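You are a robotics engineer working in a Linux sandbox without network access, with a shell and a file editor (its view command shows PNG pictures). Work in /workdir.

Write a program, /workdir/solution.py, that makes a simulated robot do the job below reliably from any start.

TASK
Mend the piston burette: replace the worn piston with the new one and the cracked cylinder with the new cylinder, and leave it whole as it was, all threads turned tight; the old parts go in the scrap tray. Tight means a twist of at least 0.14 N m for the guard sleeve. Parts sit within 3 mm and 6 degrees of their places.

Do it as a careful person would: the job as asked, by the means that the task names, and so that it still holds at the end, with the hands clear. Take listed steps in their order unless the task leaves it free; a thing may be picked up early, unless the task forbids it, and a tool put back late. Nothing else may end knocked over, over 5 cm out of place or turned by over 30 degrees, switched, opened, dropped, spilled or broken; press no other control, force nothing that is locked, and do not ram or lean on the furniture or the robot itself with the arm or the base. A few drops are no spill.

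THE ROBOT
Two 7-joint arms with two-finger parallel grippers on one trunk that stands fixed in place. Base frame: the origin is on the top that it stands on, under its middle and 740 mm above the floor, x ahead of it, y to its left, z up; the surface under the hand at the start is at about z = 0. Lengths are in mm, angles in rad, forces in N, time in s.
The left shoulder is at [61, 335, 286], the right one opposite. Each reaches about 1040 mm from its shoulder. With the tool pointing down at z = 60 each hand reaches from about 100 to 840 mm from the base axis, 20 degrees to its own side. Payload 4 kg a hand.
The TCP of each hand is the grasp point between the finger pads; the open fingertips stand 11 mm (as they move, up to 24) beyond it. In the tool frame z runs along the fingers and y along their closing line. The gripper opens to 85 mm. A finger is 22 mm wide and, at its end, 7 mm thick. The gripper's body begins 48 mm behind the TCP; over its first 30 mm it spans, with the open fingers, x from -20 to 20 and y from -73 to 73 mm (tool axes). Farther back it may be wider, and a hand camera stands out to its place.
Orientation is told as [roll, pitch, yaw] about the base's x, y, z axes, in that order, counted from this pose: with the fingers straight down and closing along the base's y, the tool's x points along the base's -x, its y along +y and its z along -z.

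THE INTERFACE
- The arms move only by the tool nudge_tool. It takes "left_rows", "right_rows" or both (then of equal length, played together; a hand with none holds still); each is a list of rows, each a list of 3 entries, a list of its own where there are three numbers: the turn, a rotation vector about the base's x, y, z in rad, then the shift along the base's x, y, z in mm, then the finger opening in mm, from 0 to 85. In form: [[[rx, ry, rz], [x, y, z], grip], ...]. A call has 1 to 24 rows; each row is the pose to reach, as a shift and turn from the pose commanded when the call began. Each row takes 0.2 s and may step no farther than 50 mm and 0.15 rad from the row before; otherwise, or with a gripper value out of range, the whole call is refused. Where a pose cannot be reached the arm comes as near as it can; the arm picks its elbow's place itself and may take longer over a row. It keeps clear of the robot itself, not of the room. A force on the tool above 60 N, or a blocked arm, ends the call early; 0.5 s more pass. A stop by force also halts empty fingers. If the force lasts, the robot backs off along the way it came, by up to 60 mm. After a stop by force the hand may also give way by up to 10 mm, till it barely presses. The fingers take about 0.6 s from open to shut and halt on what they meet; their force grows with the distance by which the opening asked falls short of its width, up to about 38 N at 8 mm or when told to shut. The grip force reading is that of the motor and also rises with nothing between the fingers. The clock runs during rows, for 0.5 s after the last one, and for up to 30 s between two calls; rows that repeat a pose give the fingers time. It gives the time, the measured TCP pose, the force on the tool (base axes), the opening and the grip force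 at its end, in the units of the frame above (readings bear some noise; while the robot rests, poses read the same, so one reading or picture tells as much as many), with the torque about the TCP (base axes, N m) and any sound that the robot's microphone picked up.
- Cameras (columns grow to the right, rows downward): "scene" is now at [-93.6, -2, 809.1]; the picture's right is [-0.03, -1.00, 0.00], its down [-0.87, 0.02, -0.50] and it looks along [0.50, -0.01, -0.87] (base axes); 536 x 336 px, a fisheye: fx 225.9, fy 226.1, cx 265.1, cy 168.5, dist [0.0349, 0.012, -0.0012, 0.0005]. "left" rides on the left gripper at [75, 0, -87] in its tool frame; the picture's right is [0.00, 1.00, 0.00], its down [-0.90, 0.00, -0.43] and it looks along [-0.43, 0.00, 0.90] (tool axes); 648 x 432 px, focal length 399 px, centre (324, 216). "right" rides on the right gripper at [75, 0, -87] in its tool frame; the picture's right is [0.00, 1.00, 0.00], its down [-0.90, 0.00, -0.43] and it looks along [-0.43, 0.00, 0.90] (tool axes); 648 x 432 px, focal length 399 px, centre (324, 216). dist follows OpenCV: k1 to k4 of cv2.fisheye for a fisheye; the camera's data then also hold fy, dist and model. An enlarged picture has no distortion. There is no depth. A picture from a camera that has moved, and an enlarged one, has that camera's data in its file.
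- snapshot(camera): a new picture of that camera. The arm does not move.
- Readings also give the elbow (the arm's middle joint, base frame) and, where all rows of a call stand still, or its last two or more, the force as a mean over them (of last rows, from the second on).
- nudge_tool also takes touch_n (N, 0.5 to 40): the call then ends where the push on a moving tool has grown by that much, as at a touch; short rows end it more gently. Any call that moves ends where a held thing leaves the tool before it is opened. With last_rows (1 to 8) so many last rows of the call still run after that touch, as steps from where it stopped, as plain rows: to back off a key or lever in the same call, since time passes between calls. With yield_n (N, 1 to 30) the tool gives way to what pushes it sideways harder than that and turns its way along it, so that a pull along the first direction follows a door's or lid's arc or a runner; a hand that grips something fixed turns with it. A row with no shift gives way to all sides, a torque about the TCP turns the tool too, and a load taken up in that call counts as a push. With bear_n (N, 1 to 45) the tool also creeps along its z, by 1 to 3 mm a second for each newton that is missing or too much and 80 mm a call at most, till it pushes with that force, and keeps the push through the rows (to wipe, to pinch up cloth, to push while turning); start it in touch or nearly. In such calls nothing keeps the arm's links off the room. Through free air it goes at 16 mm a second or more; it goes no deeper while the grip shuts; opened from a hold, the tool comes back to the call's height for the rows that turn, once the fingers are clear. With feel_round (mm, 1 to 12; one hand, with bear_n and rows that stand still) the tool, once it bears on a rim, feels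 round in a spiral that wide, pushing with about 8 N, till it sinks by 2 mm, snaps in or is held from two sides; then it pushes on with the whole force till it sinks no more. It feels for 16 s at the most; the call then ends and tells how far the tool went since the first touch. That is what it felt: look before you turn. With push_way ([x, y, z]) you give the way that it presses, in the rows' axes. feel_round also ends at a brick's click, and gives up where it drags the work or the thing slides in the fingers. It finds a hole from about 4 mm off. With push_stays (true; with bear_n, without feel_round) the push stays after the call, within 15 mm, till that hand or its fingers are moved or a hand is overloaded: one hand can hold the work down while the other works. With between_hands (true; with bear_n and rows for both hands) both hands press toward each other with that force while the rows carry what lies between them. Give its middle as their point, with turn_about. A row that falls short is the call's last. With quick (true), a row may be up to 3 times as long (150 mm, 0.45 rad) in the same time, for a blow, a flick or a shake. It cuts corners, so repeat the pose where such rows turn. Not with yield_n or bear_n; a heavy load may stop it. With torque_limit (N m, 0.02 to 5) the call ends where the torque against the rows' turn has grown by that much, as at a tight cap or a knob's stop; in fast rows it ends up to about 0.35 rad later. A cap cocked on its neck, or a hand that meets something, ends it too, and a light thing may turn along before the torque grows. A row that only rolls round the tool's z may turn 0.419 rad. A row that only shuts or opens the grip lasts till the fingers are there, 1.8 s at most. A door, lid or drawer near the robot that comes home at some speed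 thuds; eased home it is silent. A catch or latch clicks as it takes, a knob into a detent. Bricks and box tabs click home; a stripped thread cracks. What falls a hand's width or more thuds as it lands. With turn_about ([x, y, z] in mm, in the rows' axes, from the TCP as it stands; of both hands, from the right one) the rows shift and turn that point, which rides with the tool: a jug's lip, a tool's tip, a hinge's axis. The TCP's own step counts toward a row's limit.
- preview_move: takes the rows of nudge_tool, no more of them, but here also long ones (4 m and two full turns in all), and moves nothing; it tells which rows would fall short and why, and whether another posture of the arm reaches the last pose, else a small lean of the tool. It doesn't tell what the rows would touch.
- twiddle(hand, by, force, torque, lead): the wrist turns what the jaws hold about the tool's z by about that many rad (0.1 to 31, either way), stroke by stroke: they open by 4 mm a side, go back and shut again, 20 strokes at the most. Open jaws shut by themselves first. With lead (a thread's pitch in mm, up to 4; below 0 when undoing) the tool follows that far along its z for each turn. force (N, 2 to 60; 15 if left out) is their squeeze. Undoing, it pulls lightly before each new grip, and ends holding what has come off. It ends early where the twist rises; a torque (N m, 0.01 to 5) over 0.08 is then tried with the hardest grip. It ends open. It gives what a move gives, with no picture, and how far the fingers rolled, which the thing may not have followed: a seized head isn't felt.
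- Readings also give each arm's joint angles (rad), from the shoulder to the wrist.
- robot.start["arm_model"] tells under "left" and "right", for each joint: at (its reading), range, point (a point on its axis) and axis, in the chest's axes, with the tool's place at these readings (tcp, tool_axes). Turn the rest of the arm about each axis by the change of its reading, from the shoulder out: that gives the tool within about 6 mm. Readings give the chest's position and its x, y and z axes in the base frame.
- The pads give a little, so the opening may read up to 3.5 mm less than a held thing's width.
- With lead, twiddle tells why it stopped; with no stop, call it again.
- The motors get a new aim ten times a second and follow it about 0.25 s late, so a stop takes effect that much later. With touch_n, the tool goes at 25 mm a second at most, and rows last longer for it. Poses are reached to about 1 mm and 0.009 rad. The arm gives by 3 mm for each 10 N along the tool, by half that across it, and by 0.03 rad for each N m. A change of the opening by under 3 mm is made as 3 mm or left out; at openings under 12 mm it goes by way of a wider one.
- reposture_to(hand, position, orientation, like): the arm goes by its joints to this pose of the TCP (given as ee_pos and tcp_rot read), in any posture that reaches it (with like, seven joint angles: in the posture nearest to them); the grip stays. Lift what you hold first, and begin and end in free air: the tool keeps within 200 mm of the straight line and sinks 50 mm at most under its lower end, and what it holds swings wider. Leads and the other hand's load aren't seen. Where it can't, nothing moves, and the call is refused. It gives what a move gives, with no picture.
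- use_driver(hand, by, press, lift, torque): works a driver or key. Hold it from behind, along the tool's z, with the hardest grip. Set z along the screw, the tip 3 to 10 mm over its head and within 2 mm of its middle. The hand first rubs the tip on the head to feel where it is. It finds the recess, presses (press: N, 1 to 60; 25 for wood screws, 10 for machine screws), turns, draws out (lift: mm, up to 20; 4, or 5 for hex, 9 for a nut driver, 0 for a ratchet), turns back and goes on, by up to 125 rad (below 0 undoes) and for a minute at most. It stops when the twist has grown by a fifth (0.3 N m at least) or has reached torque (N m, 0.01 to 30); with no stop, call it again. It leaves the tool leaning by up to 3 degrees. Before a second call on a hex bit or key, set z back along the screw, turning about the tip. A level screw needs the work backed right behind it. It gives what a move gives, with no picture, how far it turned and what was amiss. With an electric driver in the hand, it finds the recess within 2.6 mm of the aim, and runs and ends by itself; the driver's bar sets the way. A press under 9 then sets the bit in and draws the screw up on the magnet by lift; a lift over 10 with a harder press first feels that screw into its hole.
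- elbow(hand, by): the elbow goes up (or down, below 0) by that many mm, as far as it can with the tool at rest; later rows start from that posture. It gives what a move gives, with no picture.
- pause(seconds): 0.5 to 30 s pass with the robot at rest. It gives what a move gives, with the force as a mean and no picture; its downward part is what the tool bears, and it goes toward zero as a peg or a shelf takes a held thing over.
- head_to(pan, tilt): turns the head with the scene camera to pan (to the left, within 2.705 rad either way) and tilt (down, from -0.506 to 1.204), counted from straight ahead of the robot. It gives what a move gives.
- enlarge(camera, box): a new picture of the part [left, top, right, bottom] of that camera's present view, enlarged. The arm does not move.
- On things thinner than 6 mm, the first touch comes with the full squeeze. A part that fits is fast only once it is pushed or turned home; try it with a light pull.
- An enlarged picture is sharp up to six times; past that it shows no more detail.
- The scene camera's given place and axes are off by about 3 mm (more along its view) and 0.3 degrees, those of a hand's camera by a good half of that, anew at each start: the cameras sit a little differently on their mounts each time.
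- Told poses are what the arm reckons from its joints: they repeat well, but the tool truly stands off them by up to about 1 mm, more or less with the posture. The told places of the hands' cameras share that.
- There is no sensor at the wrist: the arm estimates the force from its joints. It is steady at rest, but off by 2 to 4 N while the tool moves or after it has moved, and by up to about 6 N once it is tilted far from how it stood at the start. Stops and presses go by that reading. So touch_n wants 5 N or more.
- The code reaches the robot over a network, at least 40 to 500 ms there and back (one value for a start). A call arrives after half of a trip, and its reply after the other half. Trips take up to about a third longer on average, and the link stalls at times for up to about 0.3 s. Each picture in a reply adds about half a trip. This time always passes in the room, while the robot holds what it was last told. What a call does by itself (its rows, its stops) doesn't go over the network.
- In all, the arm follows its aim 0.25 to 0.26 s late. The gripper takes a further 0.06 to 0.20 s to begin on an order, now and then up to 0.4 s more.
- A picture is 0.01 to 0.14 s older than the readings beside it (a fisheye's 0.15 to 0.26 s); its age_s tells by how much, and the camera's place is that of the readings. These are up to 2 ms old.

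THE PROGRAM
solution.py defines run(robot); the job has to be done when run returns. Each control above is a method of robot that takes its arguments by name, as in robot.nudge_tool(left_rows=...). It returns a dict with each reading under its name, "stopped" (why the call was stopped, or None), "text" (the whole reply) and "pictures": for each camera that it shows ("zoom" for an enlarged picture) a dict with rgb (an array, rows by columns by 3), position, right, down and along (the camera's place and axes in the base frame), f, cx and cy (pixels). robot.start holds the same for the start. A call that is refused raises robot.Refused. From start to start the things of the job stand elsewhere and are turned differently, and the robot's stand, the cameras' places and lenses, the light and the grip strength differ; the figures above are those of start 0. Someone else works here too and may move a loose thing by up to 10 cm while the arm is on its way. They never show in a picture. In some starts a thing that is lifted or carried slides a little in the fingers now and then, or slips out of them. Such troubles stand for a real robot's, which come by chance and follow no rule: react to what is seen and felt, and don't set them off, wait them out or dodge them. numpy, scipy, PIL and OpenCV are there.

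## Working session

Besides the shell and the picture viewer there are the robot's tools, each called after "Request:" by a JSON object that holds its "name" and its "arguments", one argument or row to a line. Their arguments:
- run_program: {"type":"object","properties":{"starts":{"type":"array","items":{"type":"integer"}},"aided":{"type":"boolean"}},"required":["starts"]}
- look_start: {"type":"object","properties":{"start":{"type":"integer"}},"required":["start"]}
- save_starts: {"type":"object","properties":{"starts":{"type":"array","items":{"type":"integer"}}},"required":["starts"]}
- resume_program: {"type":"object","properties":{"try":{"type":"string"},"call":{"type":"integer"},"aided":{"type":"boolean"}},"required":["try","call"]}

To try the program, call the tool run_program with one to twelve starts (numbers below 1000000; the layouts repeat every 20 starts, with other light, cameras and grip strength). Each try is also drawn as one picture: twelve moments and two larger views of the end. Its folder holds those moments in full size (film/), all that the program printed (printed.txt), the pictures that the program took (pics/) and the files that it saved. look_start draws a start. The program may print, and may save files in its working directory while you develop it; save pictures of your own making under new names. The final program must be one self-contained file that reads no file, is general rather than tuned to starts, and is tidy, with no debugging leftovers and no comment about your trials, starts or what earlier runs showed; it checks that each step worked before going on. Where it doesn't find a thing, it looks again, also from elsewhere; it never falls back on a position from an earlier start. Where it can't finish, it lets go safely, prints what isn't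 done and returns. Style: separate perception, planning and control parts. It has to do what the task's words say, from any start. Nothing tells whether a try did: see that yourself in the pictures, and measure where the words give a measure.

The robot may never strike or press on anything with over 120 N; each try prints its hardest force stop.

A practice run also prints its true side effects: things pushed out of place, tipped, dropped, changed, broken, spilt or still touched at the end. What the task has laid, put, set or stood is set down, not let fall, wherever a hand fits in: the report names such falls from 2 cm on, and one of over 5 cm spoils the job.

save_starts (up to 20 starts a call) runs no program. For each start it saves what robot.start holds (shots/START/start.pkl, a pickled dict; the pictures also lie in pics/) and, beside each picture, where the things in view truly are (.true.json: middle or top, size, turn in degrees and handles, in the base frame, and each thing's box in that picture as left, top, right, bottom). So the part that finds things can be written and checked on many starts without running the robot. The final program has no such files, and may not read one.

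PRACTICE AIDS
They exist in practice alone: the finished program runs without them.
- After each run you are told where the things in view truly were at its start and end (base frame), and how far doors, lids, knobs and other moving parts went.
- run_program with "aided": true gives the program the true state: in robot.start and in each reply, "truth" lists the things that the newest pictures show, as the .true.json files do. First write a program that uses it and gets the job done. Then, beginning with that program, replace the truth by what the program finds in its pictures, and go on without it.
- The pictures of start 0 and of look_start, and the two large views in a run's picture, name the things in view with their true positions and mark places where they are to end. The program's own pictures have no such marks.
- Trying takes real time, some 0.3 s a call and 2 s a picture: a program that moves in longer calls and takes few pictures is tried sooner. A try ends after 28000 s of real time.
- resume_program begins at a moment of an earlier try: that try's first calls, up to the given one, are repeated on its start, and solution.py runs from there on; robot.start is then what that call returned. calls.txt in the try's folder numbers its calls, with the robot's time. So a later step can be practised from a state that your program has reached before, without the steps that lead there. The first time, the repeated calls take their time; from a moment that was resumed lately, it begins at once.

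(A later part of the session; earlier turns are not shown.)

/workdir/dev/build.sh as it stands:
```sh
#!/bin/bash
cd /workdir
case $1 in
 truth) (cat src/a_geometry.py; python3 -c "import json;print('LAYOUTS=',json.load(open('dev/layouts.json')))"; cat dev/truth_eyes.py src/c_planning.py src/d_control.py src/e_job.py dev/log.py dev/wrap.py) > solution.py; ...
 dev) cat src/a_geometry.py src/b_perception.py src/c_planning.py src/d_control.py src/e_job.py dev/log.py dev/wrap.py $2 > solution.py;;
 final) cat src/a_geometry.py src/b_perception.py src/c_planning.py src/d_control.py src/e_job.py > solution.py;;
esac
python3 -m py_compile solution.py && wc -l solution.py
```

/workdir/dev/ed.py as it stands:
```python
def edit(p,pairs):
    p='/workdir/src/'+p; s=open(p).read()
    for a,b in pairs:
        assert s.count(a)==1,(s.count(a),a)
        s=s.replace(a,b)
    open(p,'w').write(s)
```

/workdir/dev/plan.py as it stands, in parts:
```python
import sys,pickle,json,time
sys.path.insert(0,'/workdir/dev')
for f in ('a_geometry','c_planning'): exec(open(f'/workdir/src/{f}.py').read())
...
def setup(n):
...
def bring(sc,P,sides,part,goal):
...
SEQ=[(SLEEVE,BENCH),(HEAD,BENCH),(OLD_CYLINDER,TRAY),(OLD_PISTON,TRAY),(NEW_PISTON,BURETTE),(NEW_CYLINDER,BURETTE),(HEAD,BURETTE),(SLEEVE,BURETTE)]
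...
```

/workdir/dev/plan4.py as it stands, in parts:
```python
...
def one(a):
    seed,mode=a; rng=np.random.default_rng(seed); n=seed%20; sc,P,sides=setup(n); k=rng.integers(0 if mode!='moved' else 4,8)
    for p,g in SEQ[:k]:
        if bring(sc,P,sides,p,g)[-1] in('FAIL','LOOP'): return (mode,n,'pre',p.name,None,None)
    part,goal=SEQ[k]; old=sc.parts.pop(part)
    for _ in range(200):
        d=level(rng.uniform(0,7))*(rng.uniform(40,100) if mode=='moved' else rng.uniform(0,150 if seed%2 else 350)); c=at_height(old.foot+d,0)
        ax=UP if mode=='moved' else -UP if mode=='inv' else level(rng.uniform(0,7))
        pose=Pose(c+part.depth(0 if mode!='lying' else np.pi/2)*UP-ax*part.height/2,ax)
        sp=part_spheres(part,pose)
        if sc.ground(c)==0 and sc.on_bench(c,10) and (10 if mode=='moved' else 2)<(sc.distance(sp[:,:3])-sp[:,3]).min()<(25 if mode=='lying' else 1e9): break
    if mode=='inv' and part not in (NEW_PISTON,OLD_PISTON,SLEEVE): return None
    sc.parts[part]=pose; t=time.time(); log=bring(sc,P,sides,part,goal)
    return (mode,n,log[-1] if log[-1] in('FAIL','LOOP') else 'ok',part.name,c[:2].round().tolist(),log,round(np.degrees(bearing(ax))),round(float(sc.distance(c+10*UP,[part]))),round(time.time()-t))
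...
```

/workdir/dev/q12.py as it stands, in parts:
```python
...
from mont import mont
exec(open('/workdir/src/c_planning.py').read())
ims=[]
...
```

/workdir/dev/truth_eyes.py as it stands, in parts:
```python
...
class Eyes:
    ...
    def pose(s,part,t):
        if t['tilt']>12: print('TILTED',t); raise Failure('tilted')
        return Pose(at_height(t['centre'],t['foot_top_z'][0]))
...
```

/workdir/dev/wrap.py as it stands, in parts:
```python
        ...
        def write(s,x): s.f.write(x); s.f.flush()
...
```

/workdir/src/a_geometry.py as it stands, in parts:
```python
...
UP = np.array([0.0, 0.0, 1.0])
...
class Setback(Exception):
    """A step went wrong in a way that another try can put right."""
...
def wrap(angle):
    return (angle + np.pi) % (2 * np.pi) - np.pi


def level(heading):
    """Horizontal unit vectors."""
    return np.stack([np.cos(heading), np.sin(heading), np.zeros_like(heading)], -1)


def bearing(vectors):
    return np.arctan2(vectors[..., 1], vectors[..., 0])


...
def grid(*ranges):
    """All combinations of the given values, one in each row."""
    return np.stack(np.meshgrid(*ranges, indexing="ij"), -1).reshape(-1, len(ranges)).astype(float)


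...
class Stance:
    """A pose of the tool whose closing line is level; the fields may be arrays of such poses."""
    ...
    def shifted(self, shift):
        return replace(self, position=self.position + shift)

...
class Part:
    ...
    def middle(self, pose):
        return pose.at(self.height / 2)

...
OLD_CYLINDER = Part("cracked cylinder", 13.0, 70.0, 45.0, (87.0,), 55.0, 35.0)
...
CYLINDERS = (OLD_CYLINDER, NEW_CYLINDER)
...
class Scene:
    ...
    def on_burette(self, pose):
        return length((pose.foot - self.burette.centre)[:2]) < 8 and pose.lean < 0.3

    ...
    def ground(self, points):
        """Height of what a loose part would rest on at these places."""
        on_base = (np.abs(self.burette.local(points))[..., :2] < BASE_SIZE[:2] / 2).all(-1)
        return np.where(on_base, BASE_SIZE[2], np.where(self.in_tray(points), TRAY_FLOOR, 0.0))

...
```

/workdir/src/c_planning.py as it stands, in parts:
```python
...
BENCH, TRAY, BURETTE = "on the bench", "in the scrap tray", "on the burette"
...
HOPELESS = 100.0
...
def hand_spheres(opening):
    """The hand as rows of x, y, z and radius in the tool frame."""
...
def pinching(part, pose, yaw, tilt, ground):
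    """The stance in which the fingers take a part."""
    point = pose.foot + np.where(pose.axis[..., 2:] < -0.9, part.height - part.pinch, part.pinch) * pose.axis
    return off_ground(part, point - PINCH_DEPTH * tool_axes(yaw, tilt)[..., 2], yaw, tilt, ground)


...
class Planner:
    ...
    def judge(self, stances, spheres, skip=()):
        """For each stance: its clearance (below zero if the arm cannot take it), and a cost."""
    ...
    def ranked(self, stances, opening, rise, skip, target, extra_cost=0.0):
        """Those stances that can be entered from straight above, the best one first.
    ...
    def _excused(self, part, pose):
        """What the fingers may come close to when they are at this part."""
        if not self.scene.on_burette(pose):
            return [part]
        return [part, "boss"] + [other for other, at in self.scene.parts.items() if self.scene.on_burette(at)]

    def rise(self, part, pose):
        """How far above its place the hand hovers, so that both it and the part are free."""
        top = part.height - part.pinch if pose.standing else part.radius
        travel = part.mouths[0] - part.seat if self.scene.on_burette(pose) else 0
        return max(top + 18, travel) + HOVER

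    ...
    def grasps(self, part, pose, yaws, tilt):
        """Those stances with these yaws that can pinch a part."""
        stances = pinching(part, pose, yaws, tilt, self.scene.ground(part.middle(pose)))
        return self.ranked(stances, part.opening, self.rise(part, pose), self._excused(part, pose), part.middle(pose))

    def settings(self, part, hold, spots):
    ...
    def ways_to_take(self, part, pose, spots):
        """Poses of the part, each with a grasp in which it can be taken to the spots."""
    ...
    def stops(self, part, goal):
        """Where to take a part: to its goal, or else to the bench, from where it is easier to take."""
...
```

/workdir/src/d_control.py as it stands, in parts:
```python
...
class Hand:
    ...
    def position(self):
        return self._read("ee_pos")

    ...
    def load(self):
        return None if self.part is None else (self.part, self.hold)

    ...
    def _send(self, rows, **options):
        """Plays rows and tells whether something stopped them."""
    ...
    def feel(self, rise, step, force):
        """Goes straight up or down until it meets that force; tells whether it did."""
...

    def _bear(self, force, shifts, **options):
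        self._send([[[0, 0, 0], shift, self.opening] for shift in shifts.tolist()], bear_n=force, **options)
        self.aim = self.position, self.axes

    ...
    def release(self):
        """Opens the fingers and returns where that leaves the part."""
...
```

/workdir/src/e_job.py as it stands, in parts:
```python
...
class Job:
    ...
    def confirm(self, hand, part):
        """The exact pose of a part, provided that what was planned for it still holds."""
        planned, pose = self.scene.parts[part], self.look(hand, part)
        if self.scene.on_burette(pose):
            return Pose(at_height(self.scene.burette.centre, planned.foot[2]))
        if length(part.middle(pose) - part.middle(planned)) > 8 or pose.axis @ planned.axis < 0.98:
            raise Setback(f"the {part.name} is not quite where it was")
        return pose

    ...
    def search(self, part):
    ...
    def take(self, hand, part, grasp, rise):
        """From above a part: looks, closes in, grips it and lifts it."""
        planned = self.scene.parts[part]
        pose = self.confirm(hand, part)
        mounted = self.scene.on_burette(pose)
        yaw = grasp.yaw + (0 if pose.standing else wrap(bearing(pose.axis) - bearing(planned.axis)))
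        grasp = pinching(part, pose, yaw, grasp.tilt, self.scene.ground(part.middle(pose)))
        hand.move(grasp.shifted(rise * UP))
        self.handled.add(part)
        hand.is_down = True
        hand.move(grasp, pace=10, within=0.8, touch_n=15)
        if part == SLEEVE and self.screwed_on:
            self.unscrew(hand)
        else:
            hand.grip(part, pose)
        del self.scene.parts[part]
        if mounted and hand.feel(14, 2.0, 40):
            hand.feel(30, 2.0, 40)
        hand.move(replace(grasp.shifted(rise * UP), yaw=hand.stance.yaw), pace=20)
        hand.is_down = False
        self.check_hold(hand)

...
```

View /tmp/m.png

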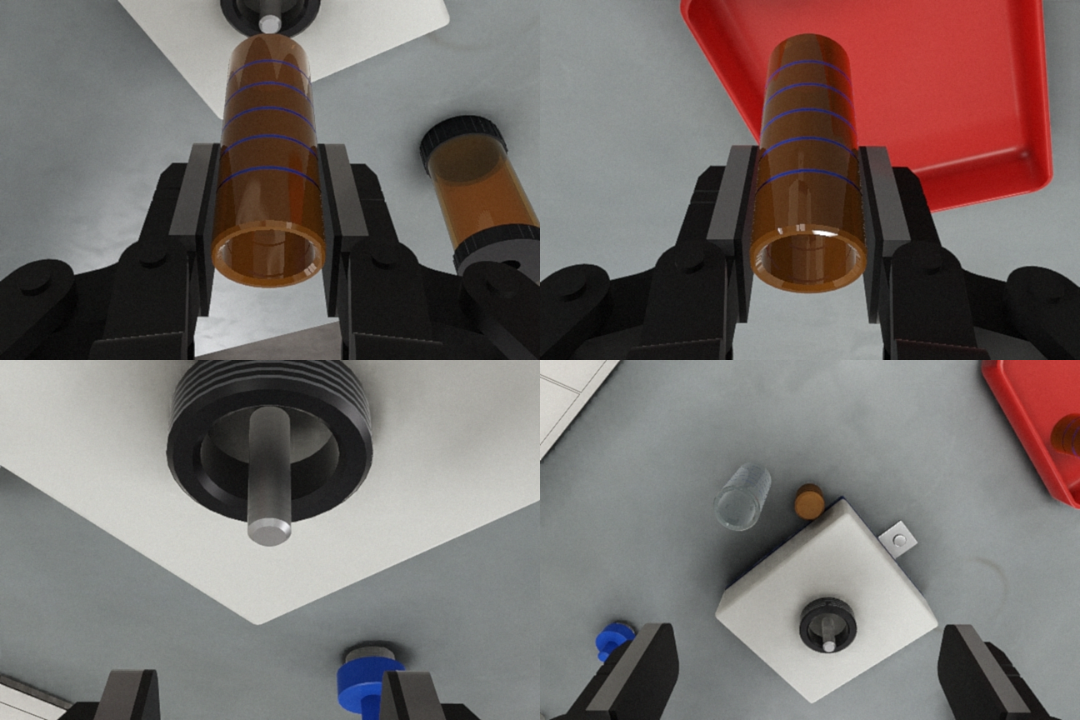

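```bash
cd /workdir; grep "#108 " runs/043_start84/log.txt; python3 - <<'E'
import glob,re
for r in sorted(glob.glob('runs/0[34]*/log.txt')):
    L=[l for l in open(r).read().split('\n') if 'nudge' in l]
    for i,l in enumerate(L):
        if "'touch_n': 40" in l and "'touch_n': 40" not in L[i-1] and 25<float(re.search(r' w([\d.]+)',l).group(1))<27 and 100<float(re.search(r't[\d.]+ \[.*?, .*?, (.*?)\]',L[i-1]).group(1))<118:
            def f(x): return re.search(r't[\d.]+ \[.*?, .*?, (.*?)\]',x).group(1)+' F'+re.search(r'F\[(.*?)\]',x).group(1).replace(' ','')+(' STOP' if 'stopped' in x else '')
            print(r[5:16],re.search(r'\] \[.*?, (.*?),',l).group(1),'|',f(L[i-1]),'|',f(l),'|',f(L[i+1])); break
E
```

```text
  #108 nudge r7 {'touch_n': 40} t254.0 [551.0, -40.9, 111.0] [-0.004, -0.26, -2.091] F[1.6, 3.2, -20.0] Mz0.08 w26.1 g43.6 j7 0.29 el[378, -178, 516]
030_start41 0.002 | 110.4 F-1.1,1.5,3.2 | 124.2 F-0.4,0.0,-1.4 | 166.1 F-0.4,-0.4,-1.5
030_start43 0.002 | 110.0 F2.1,0.3,0.8 | 123.9 F0.9,0.6,-0.6 | 165.9 F1.4,0.1,-1.4
030_start44 -0.267 | 109.6 F-2.2,0.6,0.8 | 111.5 F1.5,2.0,-18.9 | 166.5 F-1.6,1.0,0.2
030_start50 0.0 | 109.7 F-0.1,-0.6,0.3 | 124.0 F0.7,-0.9,-0.6 | 166.5 F2.0,-0.1,-0.9
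030_start53 -0.002 | 110.4 F1.1,-1.5,2.5 | 124.7 F1.8,0.6,-1.0 | 166.7 F-0.3,0.6,0.0
030_start55 0.002 | 109.4 F-1.5,1.0,0.9 | 123.5 F-2.5,-1.2,-2.7 | 166.5 F-1.3,0.7,-1.5
030_start57 -0.002 | 110.3 F-1.1,-0.4,0.7 | 119.5 F-1.1,-0.8,-4.3 | 166.4 F-1.0,0.3,-1.6
030_start59 -0.262 | 109.7 F-1.0,-0.9,-1.1 | 124.0 F-2.1,0.7,-1.2 | 165.2 F-0.7,-0.9,-0.8
032_start45 0.0 | 109.6 F-0.6,0.8,1.1 | 124.3 F-0.8,-0.9,-1.5 | 166.1 F-1.1,-0.3,-1.8
032_start46 -0.002 | 110.2 F1.0,0.5,0.9 | 124.8 F0.4,-0.2,-1.9 | 166.7 F0.8,-0.7,-3.5
032_start47 -0.258 | 109.3 F-0.2,1.3,1.0 | 124.1 F0.6,1.1,1.1 | 165.5 F0.4,0.4,1.0
032_start48 0.002 | 109.8 F-0.2,-2.4,0.3 | 123.2 F-0.6,0.0,-1.0 | 165.4 F0.6,-0.2,-1.7
032_start49 -0.005 | 109.6 F1.8,0.2,0.9 | 111.9 F5.7,4.9,-24.0 | 165.9 F1.0,0.6,-0.5
032_start51 -0.003 | 110.1 F1.2,0.2,0.9 | 110.6 F1.9,6.2,-24.1 | 166.2 F-1.3,-0.1,-0.4
032_start52 0.009 | 110.6 F-2.2,-4.5,3.5 | 126.0 F-1.4,-0.4,6.9 | 165.9 F-1.1,-2.1,-2.1
032_start54 -0.005 | 110.2 F-3.0,0.2,0.4 | 124.7 F-1.6,0.9,-0.1 | 167.0 F-2.0,1.5,-0.2
032_start56 0.004 | 109.4 F-0.9,0.4,0.9 | 123.0 F-0.1,1.2,-1.4 | 165.7 F0.2,1.1,-0.6
032_start58 0.004 | 109.8 F2.3,1.3,0.8 | 124.4 F1.0,3.0,0.6 | 166.6 F2.0,2.3,-1.9
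032_start63 0.003 | 109.2 F2.1,0.3,1.6 | 123.7 F0.0,-0.6,-0.7 | 166.4 F0.0,0.1,-1.8
032_start70 0.004 | 110.1 F-0.7,1.2,-1.1 | 124.5 F1.0,0.5,-2.0 | 166.3 F0.8,0.4,-5.0
033_start48 0.0 | 110.1 F-0.7,0.0,-0.8 | 125.0 F0.1,-0.5,-2.8 | 166.5 F0.2,-1.4,-1.3
033_start58 -0.003 | 109.9 F0.6,1.1,0.7 | 123.9 F0.0,3.1,0.2 | 166.4 F1.7,0.3,0.2
033_start59 0.003 | 110.0 F-0.5,0.0,-0.3 | 124.0 F-1.3,-0.7,-0.5 | 166.4 F-1.1,-1.9,-2.7
034_start48 -0.003 | 110.4 F0.1,0.0,-1.7 | 118.2 F2.6,1.0,-12.6 | 166.9 F0.7,-0.2,-1.0
034_start58 -0.003 | 110.1 F1.5,2.0,0.8 | 117.8 F1.5,-0.6,-15.0 | 166.3 F2.0,2.3,-1.6
034_start59 -0.003 | 109.8 F-0.4,-1.2,0.4 | 124.7 F-2.3,-0.2,-0.7 | 166.2 F-1.6,-1.5,-0.1
036_start60 -0.004 | 110.3 F-0.7,1.1,1.0 | 124.4 F-0.1,-0.3,0.5 | 166.5 F-0.3,0.2,-0.1
036_start61 -0.007 | 110.5 F-0.6,1.5,0.2 | 111.8 F4.1,-3.6,-27.4 | 167.1 F-1.8,2.1,-1.8
036_start62 -0.262 | 110.0 F1.0,-1.0,2.1 | 123.7 F1.1,-0.5,-0.5 | 166.4 F1.0,-1.5,-1.1
036_start64 -0.26 | 109.0 F0.1,-0.3,1.7 | 123.6 F0.3,-0.9,-0.5 | 165.2 F-0.2,-0.7,0.3
036_start65 0.002 | 110.9 F2.7,-1.5,2.4 | 124.9 F1.6,2.4,1.3 | 166.9 F0.8,3.1,-1.5
036_start67 -0.262 | 109.7 F0.1,1.9,0.1 | 124.1 F0.7,1.0,-2.7 | 166.1 F0.4,0.9,-2.2
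036_start68 -0.003 | 109.9 F-0.7,0.3,1.9 | 111.8 F2.2,6.1,-23.1 | 166.1 F-0.9,0.0,-1.0
041_start60 0.002 | 110.4 F0.0,1.3,1.9 | 124.6 F-0.7,-0.2,-0.6 | 166.6 F-0.2,1.3,0.4
041_start64 -0.269 | 109.7 F-3.2,0.7,1.2 | 123.6 F0.6,-0.4,0.1 | 165.7 F1.2,-0.5,0.5
041_start65 -0.004 | 109.9 F3.2,1.2,0.2 | 122.8 F2.1,3.9,-1.7 | 165.6 F1.6,1.9,-1.3
041_start66 0.0 | 110.2 F0.4,0.5,0.7 | 124.4 F-0.6,0.9,-0.4 | 166.3 F-0.6,0.8,-0.6
041_start67 -0.257 | 110.0 F-0.2,0.7,0.2 | 124.1 F0.7,1.1,-1.9 | 166.0 F1.7,0.9,-2.4
041_start69 -0.002 | 109.9 F-0.9,-0.5,1.2 | 124.8 F-2.6,-1.1,-1.5 | 166.2 F-0.8,-0.7,-3.1
041_start71 -0.002 | 110.2 F0.5,-0.5,1.4 | 124.9 F0.4,0.8,-2.8 | 166.0 F0.8,-0.1,-3.1
041_start72 0.002 | 109.8 F-2.0,-0.3,2.7 | 124.4 F-2.5,2.2,3.1 | 165.0 F-2.6,-0.8,-0.8
042_start65 0.0 | 110.3 F1.1,0.3,3.8 | 124.0 F3.6,0.3,-1.3 | 166.6 F0.4,1.3,-0.3
042_start73 0.003 | 109.9 F-0.7,-0.4,2.8 | 123.6 F-2.0,-2.5,1.4 | 166.5 F-1.0,0.1,-0.9
042_start74 -0.002 | 110.0 F1.1,0.8,2.5 | 123.0 F-2.5,2.2,2.2 | 166.3 F1.3,0.8,0.1
042_start76 -0.002 | 110.1 F-1.3,1.2,-0.2 | 123.1 F-1.3,1.6,-0.4 | 165.3 F-1.5,1.6,-0.7
042_start77 0.002 | 109.8 F-2.0,0.1,-0.1 | 123.4 F-3.4,-0.6,-0.3 | 165.8 F-3.2,-2.0,-0.6
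042_start78 -0.26 | 110.1 F-0.2,-0.9,1.1 | 113.1 F1.6,2.8,-26.9 | 166.7 F1.3,-0.6,-2.0
043_start80 -0.007 | 109.7 F-1.1,-0.2,1.1 | 117.8 F0.5,0.2,-17.1 | 166.6 F0.3,1.7,-0.6
043_start81 0.002 | 109.3 F-1.2,1.5,1.2 | 121.8 F-2.9,2.7,-1.9 | 166.3 F-0.2,0.1,-0.4
043_start82 -0.26 | 109.9 F-1.2,1.3,2.1 | 124.3 F-0.1,1.1,-0.5 | 165.9 F-1.7,1.1,0.3
043_start83 0.0 | 109.8 F0.7,-1.8,0.2 | 124.5 F0.1,-2.0,-2.3 | 166.7 F0.3,-1.3,-2.1
043_start84 -0.26 | 109.9 F-2.6,1.5,1.5 | 111.0 F1.6,3.2,-20.0 | 165.3 F-0.2,0.3,1.7
043_start85 -0.004 | 110.7 F0.1,0.6,1.8 | 119.1 F0.7,-1.0,-3.1 | 166.1 F0.7,0.4,0.3
043_start86 -0.002 | 109.7 F1.1,-1.0,-2.4 | 112.2 F3.3,4.0,-26.0 | 166.4 F0.2,-1.0,-0.8
043_start87 -0.002 | 110.5 F0.9,-1.6,-1.4 | 124.3 F2.6,-2.5,-2.1 | 166.8 F2.8,-1.7,-1.8
043_start88 0.0 | 109.6 F-1.3,-0.3,2.3 | 111.1 F0.2,5.2,-24.4 | 166.3 F-2.0,-0.7,-1.8
043_start89 -0.007 | 109.6 F0.4,0.3,1.9 | 112.4 F2.8,4.5,-25.3 | 166.5 F-0.3,-0.7,-1.7
```

```bash
cd /workdir; python3 - <<'E'
import pickle,glob,cv2,numpy as np
ims=[]
for r in ('043_start84','030_start44','043_start88'):
    for s in sorted(glob.glob(f'runs/{r}/shot*.pkl')):
        d=pickle.load(open(s,'rb'))
        if d['tag'] and (d['tag']['kind'],d['tag']['part'])==('grip','cracked cylinder'):
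            im=cv2.imdecode(d['png'],1); h,w=im.shape[:2]; print(im.shape); ims.append(cv2.resize(cv2.convertScaleAbs(im[:,w//2-h//4:w//2+h//4],alpha=1.5),(380,760))); break
cv2.imwrite('/tmp/m.png',np.hstack(ims))
E
grep -n "#10[89] " runs/043_start84/calls.txt | head -3; sed -n '104,112p' runs/043_start84/calls.txt | cut -c1-120
```

```text
(432, 648, 3)
(432, 648, 3)
(432, 648, 3)
104 245.5 s enlarge
105 246.7 s nudge_tool
106 249.9 s nudge_tool
107 251.9 s nudge_tool
108 254.0 s nudge_tool
109 255.7 s nudge_tool
110 255.9 s enlarge
111 256.8 s preview_move
112 262.3 s nudge_tool
```

View /tmp/m.png

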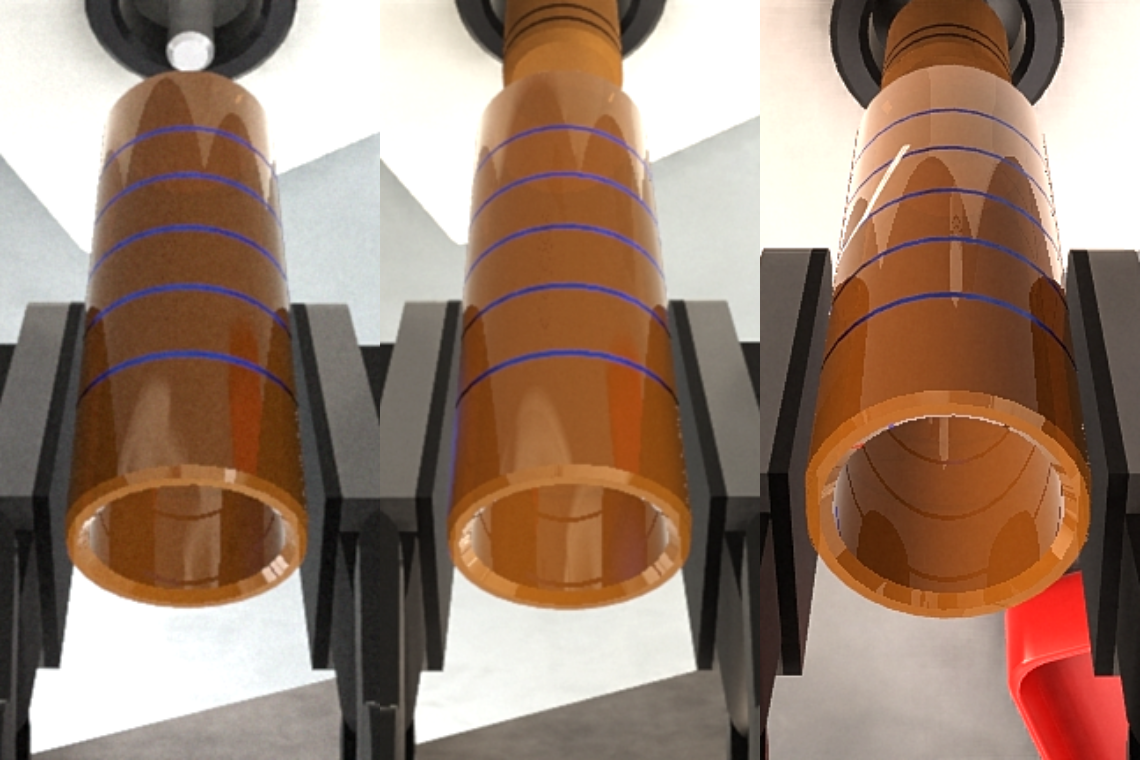

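```bash
cd /workdir; cat > solution.py <<'E'
import numpy as np, cv2
def run(robot):
    def see(tag):
        for cam in ('right','scene'):
            r=robot.snapshot(camera=cam); print(tag,cam,[(t['name'],t['centre'],t['tilt'],t['yaw']) for t in r['truth'] if 'piston' in t['name'] or 'crack' in t['name']])
            cv2.imwrite(f'{tag}_{cam}.png',r['pictures'][cam]['rgb'][...,::-1])
    see('a')
    r=robot.nudge_tool(right_rows=[[[0,0,0],[0,0,2*(i+1)],18] for i in range(7)],touch_n=40); print(r['right_ee_pos'],r['right_force'])
    for k in range(5):
        r=robot.nudge_tool(right_rows=[[[0,0,0],[0,0,2*(i+1)],18] for i in range(4)],touch_n=40); print(r['right_ee_pos'],r['right_force'],r['right_tcp_rot'])
    see('b')
E
```

```text
(no output)
```

Request:
{"name": "resume_program", "arguments": {
  "try": "043_start84",
  "call": 107,
  "aided": true
}}

```text
start 84: the program ran to its end; ended at 263 s after 10 calls; force stops 0; side effects: pb old cylinder is still touched; picture: runs/044_start84/film.png
truly, at the start (base frame, mm): new cylinder middle [567.0, 61.0, 35.0], turned -18.0 degrees; valve head middle [550.0, -42.0, 125.0], turned 0.0 degrees; guard sleeve middle [550.0, -42.0, 92.0], turned 0.0 degrees; scrap top [800.0, -32.0, 4.0], turned 0.0 degrees; burette leaflet middle [470.0, 262.0, 133.0], turned 2.0 degrees
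truly, at the end (base frame, mm): new cylinder middle [567.0, 61.0, 35.0], turned -18.0 degrees; valve head middle [391.0, 38.0, 18.0], turned 20.0 degrees; guard sleeve middle [590.0, -222.0, 45.0], turned -137.0 degrees; worn piston middle [550.0, -42.0, 74.0], turned 11.0 degrees; cracked cylinder middle [550.0, -42.0, 133.0], turned -1.0 degrees; scrap top [800.0, -32.0, 4.0], turned 0.0 degrees; scrap tray middle [800.0, -32.0, 14.0], turned 0.0 degrees; burette leaflet middle [470.0, 262.0, 133.0], turned 2.0 degrees
a right [('cracked cylinder', [550.0, -42.0, 80.0], 0, 0.0)]
a scene [('cracked cylinder', [550.0, -42.0, 80.0], 0, 0.0)]
[551.1, -40.9, 111.4] [2.0, 3.6, -19.5]
[551.0, -41.1, 111.7] [5.4, 5.5, -21.0] [-0.005, -0.264, -2.091]
[551.8, -40.0, 139.6] [0.1, 0.3, 1.2] [-0.002, -0.258, -2.092]
[551.7, -40.2, 148.4] [-0.5, 1.2, 0.7] [-0.002, -0.26, -2.092]
[551.6, -40.2, 156.1] [-0.1, -0.8, -0.5] [-0.002, -0.262, -2.093]
[551.4, -40.5, 163.5] [-0.8, -1.5, 0.0] [-0.002, -0.26, -2.093]
b right [('worn piston', [550.0, -42.0, 74.0], 0, 11.0), ('cracked cylinder', [550.0, -42.0, 133.0], 2, -1.0)]
b scene [('worn piston', [550.0, -42.0, 74.0], 0, 11.0), ('cracked cylinder', [550.0, -42.0, 133.0], 2, -1.0)]
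```

```bash
cd /workdir; cat > dev/pull.py <<'E'
import numpy as np, cv2
def run(robot):
    s='right' if robot.start['right_grip_force']>10 else 'left'
    def go(rows,**o):
        r=robot.nudge_tool(**{s+'_rows':[[t,p,18] for t,p in rows]},**o); print(r[s+'_ee_pos'],r[s+'_force'],r[s+'_moment'],r[s+'_tcp_rot'],r['stopped'])
    Z=[0,0,0]
    if MODE=='fast':
        go([(Z,[0,0,2*(i+1)]) for i in range(7)],touch_n=40); go([(Z,[0,0,41*(1-np.cos(np.pi*(i+1)/5))/2]) for i in range(5)])
    if MODE=='twist':
        go([(Z,[0,0,2*(i+1)]) for i in range(3)],touch_n=40)
        for k in range(6): go([([0,0,.12*np.sin((i+1)*np.pi/4)],[0,0,.5*(i+1)]) for i in range(8)],touch_n=40)
        go([(Z,[0,0,2*(i+1)]) for i in range(12)],touch_n=40)
    if MODE=='fine':
        for k in range(12): go([(Z,[0,0,1*(i+1)]) for i in range(3)],touch_n=40)
        go([(Z,[0,0,2*(i+1)]) for i in range(9)],touch_n=40)
    r=robot.snapshot(camera=s); print([(t['name'],t['centre'],t['tilt'],t['yaw']) for t in r['truth'] if 'worn' in t['name'] or 'crack' in t['name']])
E
(echo "MODE='fast'"; cat dev/pull.py) > solution.py
```

```text
(no output)
```

Request:
{"name": "resume_program", "arguments": {
  "try": "043_start84",
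  "call": 107,
  "aided": true
}}

```text
start 84: the program ran to its end; ended at 256 s after 3 calls; force stops 0; side effects: pb old cylinder is still touched; picture: runs/045_start84/film.png
truly, at the start (base frame, mm): new cylinder middle [567.0, 61.0, 35.0], turned -18.0 degrees; valve head middle [550.0, -42.0, 125.0], turned 0.0 degrees; guard sleeve middle [550.0, -42.0, 92.0], turned 0.0 degrees; scrap top [800.0, -32.0, 4.0], turned 0.0 degrees; burette leaflet middle [470.0, 262.0, 133.0], turned 2.0 degrees
truly, at the end (base frame, mm): new cylinder middle [567.0, 61.0, 35.0], turned -18.0 degrees; valve head middle [391.0, 38.0, 18.0], turned 20.0 degrees; guard sleeve middle [590.0, -222.0, 45.0], turned -137.0 degrees; worn piston middle [550.0, -42.0, 74.0], turned -5.0 degrees; cracked cylinder middle [551.0, -41.0, 135.0], turned 0.0 degrees; scrap top [800.0, -32.0, 4.0], turned 0.0 degrees; scrap tray middle [800.0, -32.0, 14.0], turned 0.0 degrees; burette leaflet middle [470.0, 262.0, 133.0], turned 2.0 degrees
[551.1, -41.0, 111.2] [1.6, 3.2, -20.0] [0.04, -0.46, 0.08] [-0.004, -0.26, -2.091] None
[552.0, -39.8, 165.4] [-0.5, 0.3, 2.0] [-0.07, -0.03, 0.16] [-0.002, -0.26, -2.093] None
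[('worn piston', [550.0, -42.0, 74.0], 0, -5.0), ('cracked cylinder', [551.0, -41.0, 135.0], 1, 0.0)]
```

```bash
cd /workdir; (echo "MODE='twist'"; cat dev/pull.py) > solution.py
```

```text
(no output)
```

Request:
{"name": "resume_program", "arguments": {
  "try": "043_start84",
  "call": 107,
  "aided": true
}}

```text
start 84: the program ran to its end; ended at 271 s after 9 calls; force stops 0; side effects: pb old cylinder is still touched; picture: runs/046_start84/film.png
truly, at the start (base frame, mm): new cylinder middle [567.0, 61.0, 35.0], turned -18.0 degrees; valve head middle [550.0, -42.0, 125.0], turned 0.0 degrees; guard sleeve middle [550.0, -42.0, 92.0], turned 0.0 degrees; scrap top [800.0, -32.0, 4.0], turned 0.0 degrees; burette leaflet middle [470.0, 262.0, 133.0], turned 2.0 degrees
truly, at the end (base frame, mm): new cylinder middle [567.0, 61.0, 35.0], turned -18.0 degrees; valve head middle [391.0, 38.0, 18.0], turned 20.0 degrees; guard sleeve middle [590.0, -222.0, 45.0], turned -137.0 degrees; worn piston middle [550.0, -42.0, 74.0], turned 8.0 degrees; cracked cylinder middle [550.0, -42.0, 133.0], turned 0.0 degrees; scrap top [800.0, -32.0, 4.0], turned 0.0 degrees; scrap tray middle [800.0, -32.0, 14.0], turned 0.0 degrees; burette leaflet middle [470.0, 262.0, 133.0], turned 2.0 degrees
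[551.5, -40.4, 110.1] [0.5, 3.2, -9.2] [-0.01, -0.45, 0.22] [-0.002, -0.263, -2.093] None
[551.5, -40.8, 115.8] [-0.3, -1.5, -10.5] [-0.01, 0.18, -0.18] [-0.004, -0.267, -2.098] None
[552.1, -40.5, 123.5] [0.6, -0.1, 0.7] [-0.02, 0.14, 0.14] [-0.002, -0.256, -2.091] None
[551.6, -40.2, 127.8] [-0.2, -0.5, -0.2] [0.05, 0.01, 0.0] [-0.002, -0.258, -2.094] None
[551.2, -40.6, 131.7] [-0.5, -0.6, 1.3] [0.23, 0.0, 0.05] [-0.002, -0.262, -2.095] None
[551.7, -40.5, 135.5] [-0.5, 0.0, 2.3] [0.2, 0.04, 0.01] [-0.002, -0.262, -2.096] None
[551.6, -40.0, 139.9] [-0.1, 1.0, 0.7] [-0.16, 0.07, -0.08] [-0.002, -0.262, -2.095] None
[551.2, -40.4, 163.6] [-0.8, 2.1, -0.9] [-0.22, 0.03, 0.06] [-0.002, -0.262, -2.095] None
[('worn piston', [550.0, -42.0, 74.0], 0, 8.0), ('cracked cylinder', [550.0, -42.0, 134.0], 0, 0.0)]
```

```bash
cd /workdir; (echo "MODE='fine'"; cat dev/pull.py) > solution.py
```

```text
(no output)
```

Request:
{"name": "resume_program", "arguments": {
  "try": "043_start84",
  "call": 107,
  "aided": true
}}

```text
start 84: the program ran to its end; ended at 272 s after 14 calls; force stops 0; side effects: pb old cylinder is still touched; picture: runs/047_start84/film.png
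truly, at the start (base frame, mm): new cylinder middle [567.0, 61.0, 35.0], turned -18.0 degrees; valve head middle [550.0, -42.0, 125.0], turned 0.0 degrees; guard sleeve middle [550.0, -42.0, 92.0], turned 0.0 degrees; scrap top [800.0, -32.0, 4.0], turned 0.0 degrees; burette leaflet middle [470.0, 262.0, 133.0], turned 2.0 degrees
truly, at the end (base frame, mm): new cylinder middle [567.0, 61.0, 35.0], turned -18.0 degrees; valve head middle [391.0, 38.0, 18.0], turned 20.0 degrees; guard sleeve middle [590.0, -222.0, 45.0], turned -137.0 degrees; worn piston middle [550.0, -42.0, 74.0], turned -9.0 degrees; cracked cylinder middle [550.0, -42.0, 133.0], turned -1.0 degrees; scrap top [800.0, -32.0, 4.0], turned 0.0 degrees; scrap tray middle [800.0, -32.0, 14.0], turned 0.0 degrees; burette leaflet middle [470.0, 262.0, 133.0], turned 2.0 degrees
[551.6, -40.4, 110.1] [-0.7, 2.5, -5.6] [-0.02, -0.36, 0.27] [-0.002, -0.263, -2.093] None
[551.5, -40.5, 110.1] [0.2, 3.4, -11.8] [0.02, -0.48, 0.24] [-0.002, -0.262, -2.093] None
[551.3, -40.7, 110.1] [1.4, 4.0, -14.9] [0.03, -0.53, 0.2] [-0.001, -0.258, -2.093] None
[550.9, -41.1, 111.1] [2.2, 2.9, -18.9] [0.11, -0.41, 0.29] [-0.001, -0.26, -2.093] None
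[551.1, -41.0, 111.2] [2.1, 3.6, -20.0] [0.12, -0.4, 0.27] [-0.003, -0.262, -2.091] None
[551.1, -41.1, 111.3] [3.7, 4.6, -20.5] [0.15, -0.51, 0.29] [-0.005, -0.262, -2.091] None
[551.0, -41.4, 111.5] [5.2, 5.6, -21.3] [0.16, -0.58, 0.28] [-0.005, -0.264, -2.091] None
[550.9, -41.3, 111.7] [6.7, 6.6, -22.3] [0.15, -0.64, 0.29] [-0.007, -0.266, -2.091] None
[551.0, -41.3, 112.2] [8.3, 7.5, -22.7] [0.16, -0.7, 0.3] [-0.007, -0.267, -2.091] None
[551.1, -41.4, 112.7] [9.1, 7.8, -22.7] [0.21, -0.74, 0.3] [-0.009, -0.269, -2.091] None
[551.4, -40.3, 141.6] [0.6, 2.2, 1.3] [-0.21, 0.12, 0.09] [0.0, -0.26, -2.092] None
[551.3, -40.7, 145.7] [-1.1, 2.8, 0.3] [-0.24, -0.09, 0.28] [-0.002, -0.262, -2.092] None
[551.5, -40.1, 163.6] [-0.6, 1.5, -1.9] [-0.27, -0.08, 0.17] [-0.002, -0.262, -2.092] None
[('worn piston', [550.0, -42.0, 74.0], 0, -9.0), ('cracked cylinder', [550.0, -42.0, 133.0], 1, -1.0)]
```

```bash
cd /workdir; python3 - <<'E'
import glob,re,pickle,numpy as np
for r in sorted(glob.glob('runs/*/log.txt')):
    L=open(r).read().split('\n')
    for i,l in enumerate(L):
        m=re.match(r'Trying again: the (.*) is not where it was',l)
        if not m: continue
        n=max(int(x) for y in L[:i] for x in re.findall(r'^  #(\d+) ',y)); seq=[]
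        for s in sorted(glob.glob(r[:-7]+'shot*.pkl')):
            k=int(s[-8:-4])
            seq+=[(k,t) for t in pickle.load(open(s,'rb'))['truth'] or [] if t['name']==m.group(1)]
        b=[t for k,t in seq if k<n]; a=[t for k,t in seq if k>=n]
        if a and b: print(r[5:16],m.group(1),'moved',round(np.linalg.norm(np.subtract(a[0]['centre'],b[-1]['centre'])[:2])),'yaw',b[-1]['yaw'],a[0]['yaw'],'tilt',b[-1]['tilt'],a[0]['tilt'],a[0]['centre'])
# pulls on head and piston
mx={}
for r in sorted(glob.glob('runs/0[34]*/log.txt')):
    for l in open(r):
        if "'touch_n': 40" in l:
            w=round(float(re.search(r' w([\d.]+)',l).group(1))); mx[w]=min(mx.get(w,0),float(re.search(r'F\[.*?, .*?, (.*?)\]',l).group(1)))
print(mx)
E
cd dev; cat > plan15.py <<'E'
from plan import *
for n in range(20):
    sc,P,sides=setup(n)
    for p,g in SEQ[:2]: bring(sc,P,sides,p,g)
    part=OLD_CYLINDER; spots=next(P[sides[0]].stops(part,TRAY))
    s,(pose,g)=next((s,w) for s in sides for w in P[s].ways_to_take(part,sc.parts[part],spots))
    st=Stance(np.tile(g.position,(3,1)),g.yaw+np.array([-.12,0,.12]),np.full(3,g.tilt))
    print(n,s[0],round(np.degrees(g.tilt)),P[s].judge(st,hand_spheres(26),P[s]._excused(part,pose))[0].round(),end=' | ')
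E
python3 plan15.py
```

```text
030_start43 valve head moved 89 yaw -10.0 27.0 tilt 0 0 [7.0, 85.0, 18.0]
030_start44 guard sleeve moved 1 yaw -26.0 -26.0 tilt 179 180 [591.0, -205.0, 45.0]
030_start44 guard sleeve moved 3 yaw -148.0 -148.0 tilt 1 0 [629.0, -221.0, 45.0]
032_start47 valve head moved 79 yaw -80.0 -81.0 tilt 0 0 [125.0, 217.0, 18.0]
032_start70 valve head moved 62 yaw -120.0 -118.0 tilt 0 0 [280.0, 109.0, 18.0]
038_start64 new cylinder moved 4 yaw 89.0 89.0 tilt 90 90 [558.0, 30.0, 13.0]
038_start64 new cylinder moved 2 yaw 89.0 89.0 tilt 90 90 [560.0, 31.0, 13.0]
038_start64 new cylinder moved 1 yaw 89.0 89.0 tilt 90 90 [561.0, 31.0, 13.0]
038_start64 new cylinder moved 4 yaw 89.0 89.0 tilt 90 90 [565.0, 31.0, 13.0]
038_start64 new cylinder moved 1 yaw 89.0 90.0 tilt 90 90 [566.0, 31.0, 13.0]
038_start64 new cylinder moved 2 yaw 90.0 90.0 tilt 90 90 [568.0, 31.0, 13.0]
038_start64 new cylinder moved 1 yaw 90.0 90.0 tilt 90 90 [569.0, 31.0, 13.0]
038_start64 new cylinder moved 4 yaw 90.0 89.0 tilt 90 90 [573.0, 31.0, 13.0]
038_start64 new cylinder moved 5 yaw 89.0 90.0 tilt 90 90 [578.0, 31.0, 13.0]
039_start64 new cylinder moved 14 yaw 136.0 -170.0 tilt 37 90 [669.0, -115.0, 13.0]
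040_start60 valve head moved 21 yaw -35.0 -86.0 tilt 90 60 [54.0, -170.0, 17.0]
040_start60 valve head moved 0 yaw -86.0 -86.0 tilt 60 60 [54.0, -170.0, 17.0]
041_start60 valve head moved 0 yaw -117.0 -117.0 tilt 0 0 [564.0, 342.0, 18.0]
043_start84 worn piston moved 80 yaw 0.0 -124.0 tilt 0 0 [590.0, 27.0, 13.0]
{50: -2.9, 28: -2.8, 26: -27.4, 20: -2.9, 49: -3.5, 19: -3.5, 48: -1.5}
0 l 0 [46. 46. 46.] | 1 l 0 [46. 46. 46.] | 2 r -15 [45. 45. 45.] | 3 r 0 [46. 46. 46.] | 4 r -15 [45. 45. 45.] | 5 r 0 [46. 46. 46.] | 6 r 0 [46. 46. 46.] | 7 l 0 [46. 46. 46.] | 8 r 0 [46. 46. 46.] | 9 r 0 [46. 46. 46.] | 10 r 0 [46. 46. 46.] | 11 r 0 [46. 46. 46.] | 12 r 0 [46. 46. 46.] | 13 r 0 [40. 33. 26.] | 14 l 0 [46. 46. 46.] | 15 l 0 [41. 43. 44.] | 16 l 0 [46. 46. 46.] | 17 r 0 [46. 46. 46.] | 18 l 0 [46. 46. 46.] | 19 r -15 [45. 45. 45.] | 
```

```bash
cd /workdir/dev; python3 - <<'E'
s=open('plan4.py').read()
s=s.replace("ax=UP if mode=='moved' else","ax=UP if mode in('moved','tight') else").replace("(25 if mode=='lying' else 1e9)","(25 if mode=='lying' else 12 if mode=='tight' else 1e9)")
open('plan4.py','w').write(s)
E
timeout 280 python3 plan4.py 80 tight | cut -c1-110 | head -3
cat > /tmp/e5.py <<'E'
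import sys; sys.path.insert(0,'/workdir/dev')
from ed import edit
edit('c_planning.py',[
('''        """Those stances with these yaws that can pinch a part."""
        stances = pinching(part, pose, yaws, tilt, self.scene.ground(part.middle(pose)))
        return self.ranked(stances, part.opening, self.rise(part, pose), self._excused(part, pose), part.middle(pose))
''','''        """Those stances with these yaws that can pinch a part; a standing one if need be off the pads' middle."""
        yaws, offsets = grid(yaws, [0, -5, 5] if pose.standing and not self.scene.on_burette(pose) else [0]).T
        stances = pinching(part, pose, yaws, tilt, self.scene.ground(part.middle(pose)))
        return self.ranked(stances.shifted(offsets[:, None] * level(yaws)), part.opening, self.rise(part, pose),
                           self._excused(part, pose), part.middle(pose), HOPELESS * (offsets != 0))
'''),
])
edit('d_control.py',[
('''    def _bear(self, force, shifts, **options):''','''    def work_loose(self, rise):
        """Pulls upward while twisting to and fro, so that a tight part slides up that far without a jerk."""
        top = self.position[2] + rise
        for _ in range(5):
            rows = [[[0, 0, 0.12 * np.sin(row * np.pi / 4)], [0, 0, row / 2], self.opening] for row in range(1, 17)]
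            self._send(rows, touch_n=40)
            if self.position[2] > top:
                return
        part = self.part
        self.release()
        raise Setback(f"the {part.name} does not come loose")

    def _bear(self, force, shifts, **options):'''),
])
edit('e_job.py',[
('''        mounted = self.scene.on_burette(pose)
        yaw = grasp.yaw + (0 if pose.standing else wrap(bearing(pose.axis) - bearing(planned.axis)))
        grasp = pinching(part, pose, yaw, grasp.tilt, self.scene.ground(part.middle(pose)))
''','''        if pose.standing:
            grasp = grasp.shifted(pose.foot - planned.foot)
        else:
            yaw = grasp.yaw + wrap(bearing(pose.axis) - bearing(planned.axis))
            grasp = pinching(part, pose, yaw, grasp.tilt, self.scene.ground(part.middle(pose)))
'''),
('''        if mounted and hand.feel(14, 2.0, 40):
            hand.feel(30, 2.0, 40)
''','''        if self.scene.on_burette(pose):
            if part in CYLINDERS:
                hand.work_loose(12)
            hand.feel(max(part.mouths[0] - hand.bottom, 5), 2.5, 40)
'''),
])
E
python3 /tmp/e5.py; timeout 280 python3 plan4.py 80 tight | cut -c1-110
```

```text
Counter({('tight', 'ok'): 68, ('tight', 'FAIL'): 12})
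Counter({1: 61, 2: 7}) max t 9
('tight', 1, 'FAIL', 'worn piston', [337.0, -76.0], ['FAIL'], 0, 16, 1)
Counter({('tight', 'ok'): 74, ('tight', 'FAIL'): 6})
Counter({1: 65, 2: 9}) max t 16
('tight', 1, 'FAIL', 'worn piston', [337.0, -76.0], ['FAIL'], 0, 16, 1)
('tight', 9, 'FAIL', 'worn piston', [220.0, 132.0], ['FAIL'], 0, 22, 1)
('tight', 4, 'FAIL', 'worn piston', [530.0, 26.0], ['FAIL'], 0, 13, 1)
('tight', 0, 'FAIL', 'new piston', [182.0, -73.0], ['FAIL'], 0, 13, 1)
('tight', 4, 'FAIL', 'new cylinder', [707.0, 292.0], ['FAIL'], 0, 20, 1)
('tight', 2, 'FAIL', 'worn piston', [54.0, 269.0], ['FAIL'], 0, 14, 1)
```

```bash
cd /workdir/dev; cat > /tmp/e6.py <<'E'
import sys; sys.path.insert(0,'/workdir/dev')
from ed import edit
edit('d_control.py',[
('''                return
        part = self.part
        self.release()
        raise Setback(f"the {part.name} does not come loose")
''','''                break
''')])
E
python3 /tmp/e6.py; python3 plan.py | cut -c1-110; cd ..; dev/build.sh dev dev/probe.py; awk 'length>120{print FILENAME": "FNR": "length}' src/*.py
```

```text
0 left [[129, 129], [101, 87]] l0 l0 l0 l0 l0 l-15,l0 l0 l0 4s
1 left [[95, 104], [117, 121]] l0 l0 l0 l0 l-30,l0 l-15,l0 l0 l0 5s
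2 right [[65, 54], [94, 93]] r0 r0 r-15 r-30 r0 r0 r0 r0 5s
3 right [[57, 62], [90, 79]] r0 r0 r0 r-15 r0 r-15,r0 r0 r0 6s
4 right [[134, 133], [115, 128]] r0 r0 r-15 r-30 r0 r0 r0 r0 5s
5 right [[92, 56], [116, 116]] r0 r0 r0 r-15 r0 r0 r0 r0 11s
6 right [[41, 53], [136, 138]] r0 r0 r0 r-15 r-15,r0 r0 r0 r0 7s
7 left [[132, 121], [63, 59]] l0 l0 l0 l0 l0 l-30,l0 l0 l0 4s
8 right [[123, 114], [42, 59]] r0 r0 r0 r-15 r0 r-15,r0 r0 r0 4s
9 right [[108, 93], [107, 99]] r0 r0 r0 r-15 r0 r0 r0 r0 4s
10 right [[95, 88], [39, 45]] r0 r0 r0 r-15 r0 r-30,r0 r0 r0 9s
11 right [[104, 131], [36, 67]] r0 r0 r0 r-15 r0 r0 r0 r0 8s
12 right [[108, 133], [101, 67]] r0 r0 r0 r-15 r0 r0 r0 r0 3s
13 right [[1, 57], [83, 86]] r0 r0 r0 r-15 l-42,r0 r0 r0 r0 10s
14 left [[134, 137], [103, 106]] l0 l0 l0 l0 l0 l-15,l0 l0 l0 4s
15 left [[142, 106], [133, 133]] l0 l0 l0 l0 l0 l0 l0 l0 4s
16 left [[120, 124], [128, 113]] l0 l0 l0 l0 l-15,l0 l0 l0 l0 4s
17 right [[67, 55], [32, 91]] r0 r0 r0 r-15 r0 r-15,r0 r0 r0 5s
18 left [[143, 140], [104, 94]] l0 l0 l0 l0 l0 l-15,l0 l0 l0 4s
19 right [[157, 152], [116, 129]] r0 r0 r-15 r-30 r0 r0 r0 r0 5s
1855 solution.py
```

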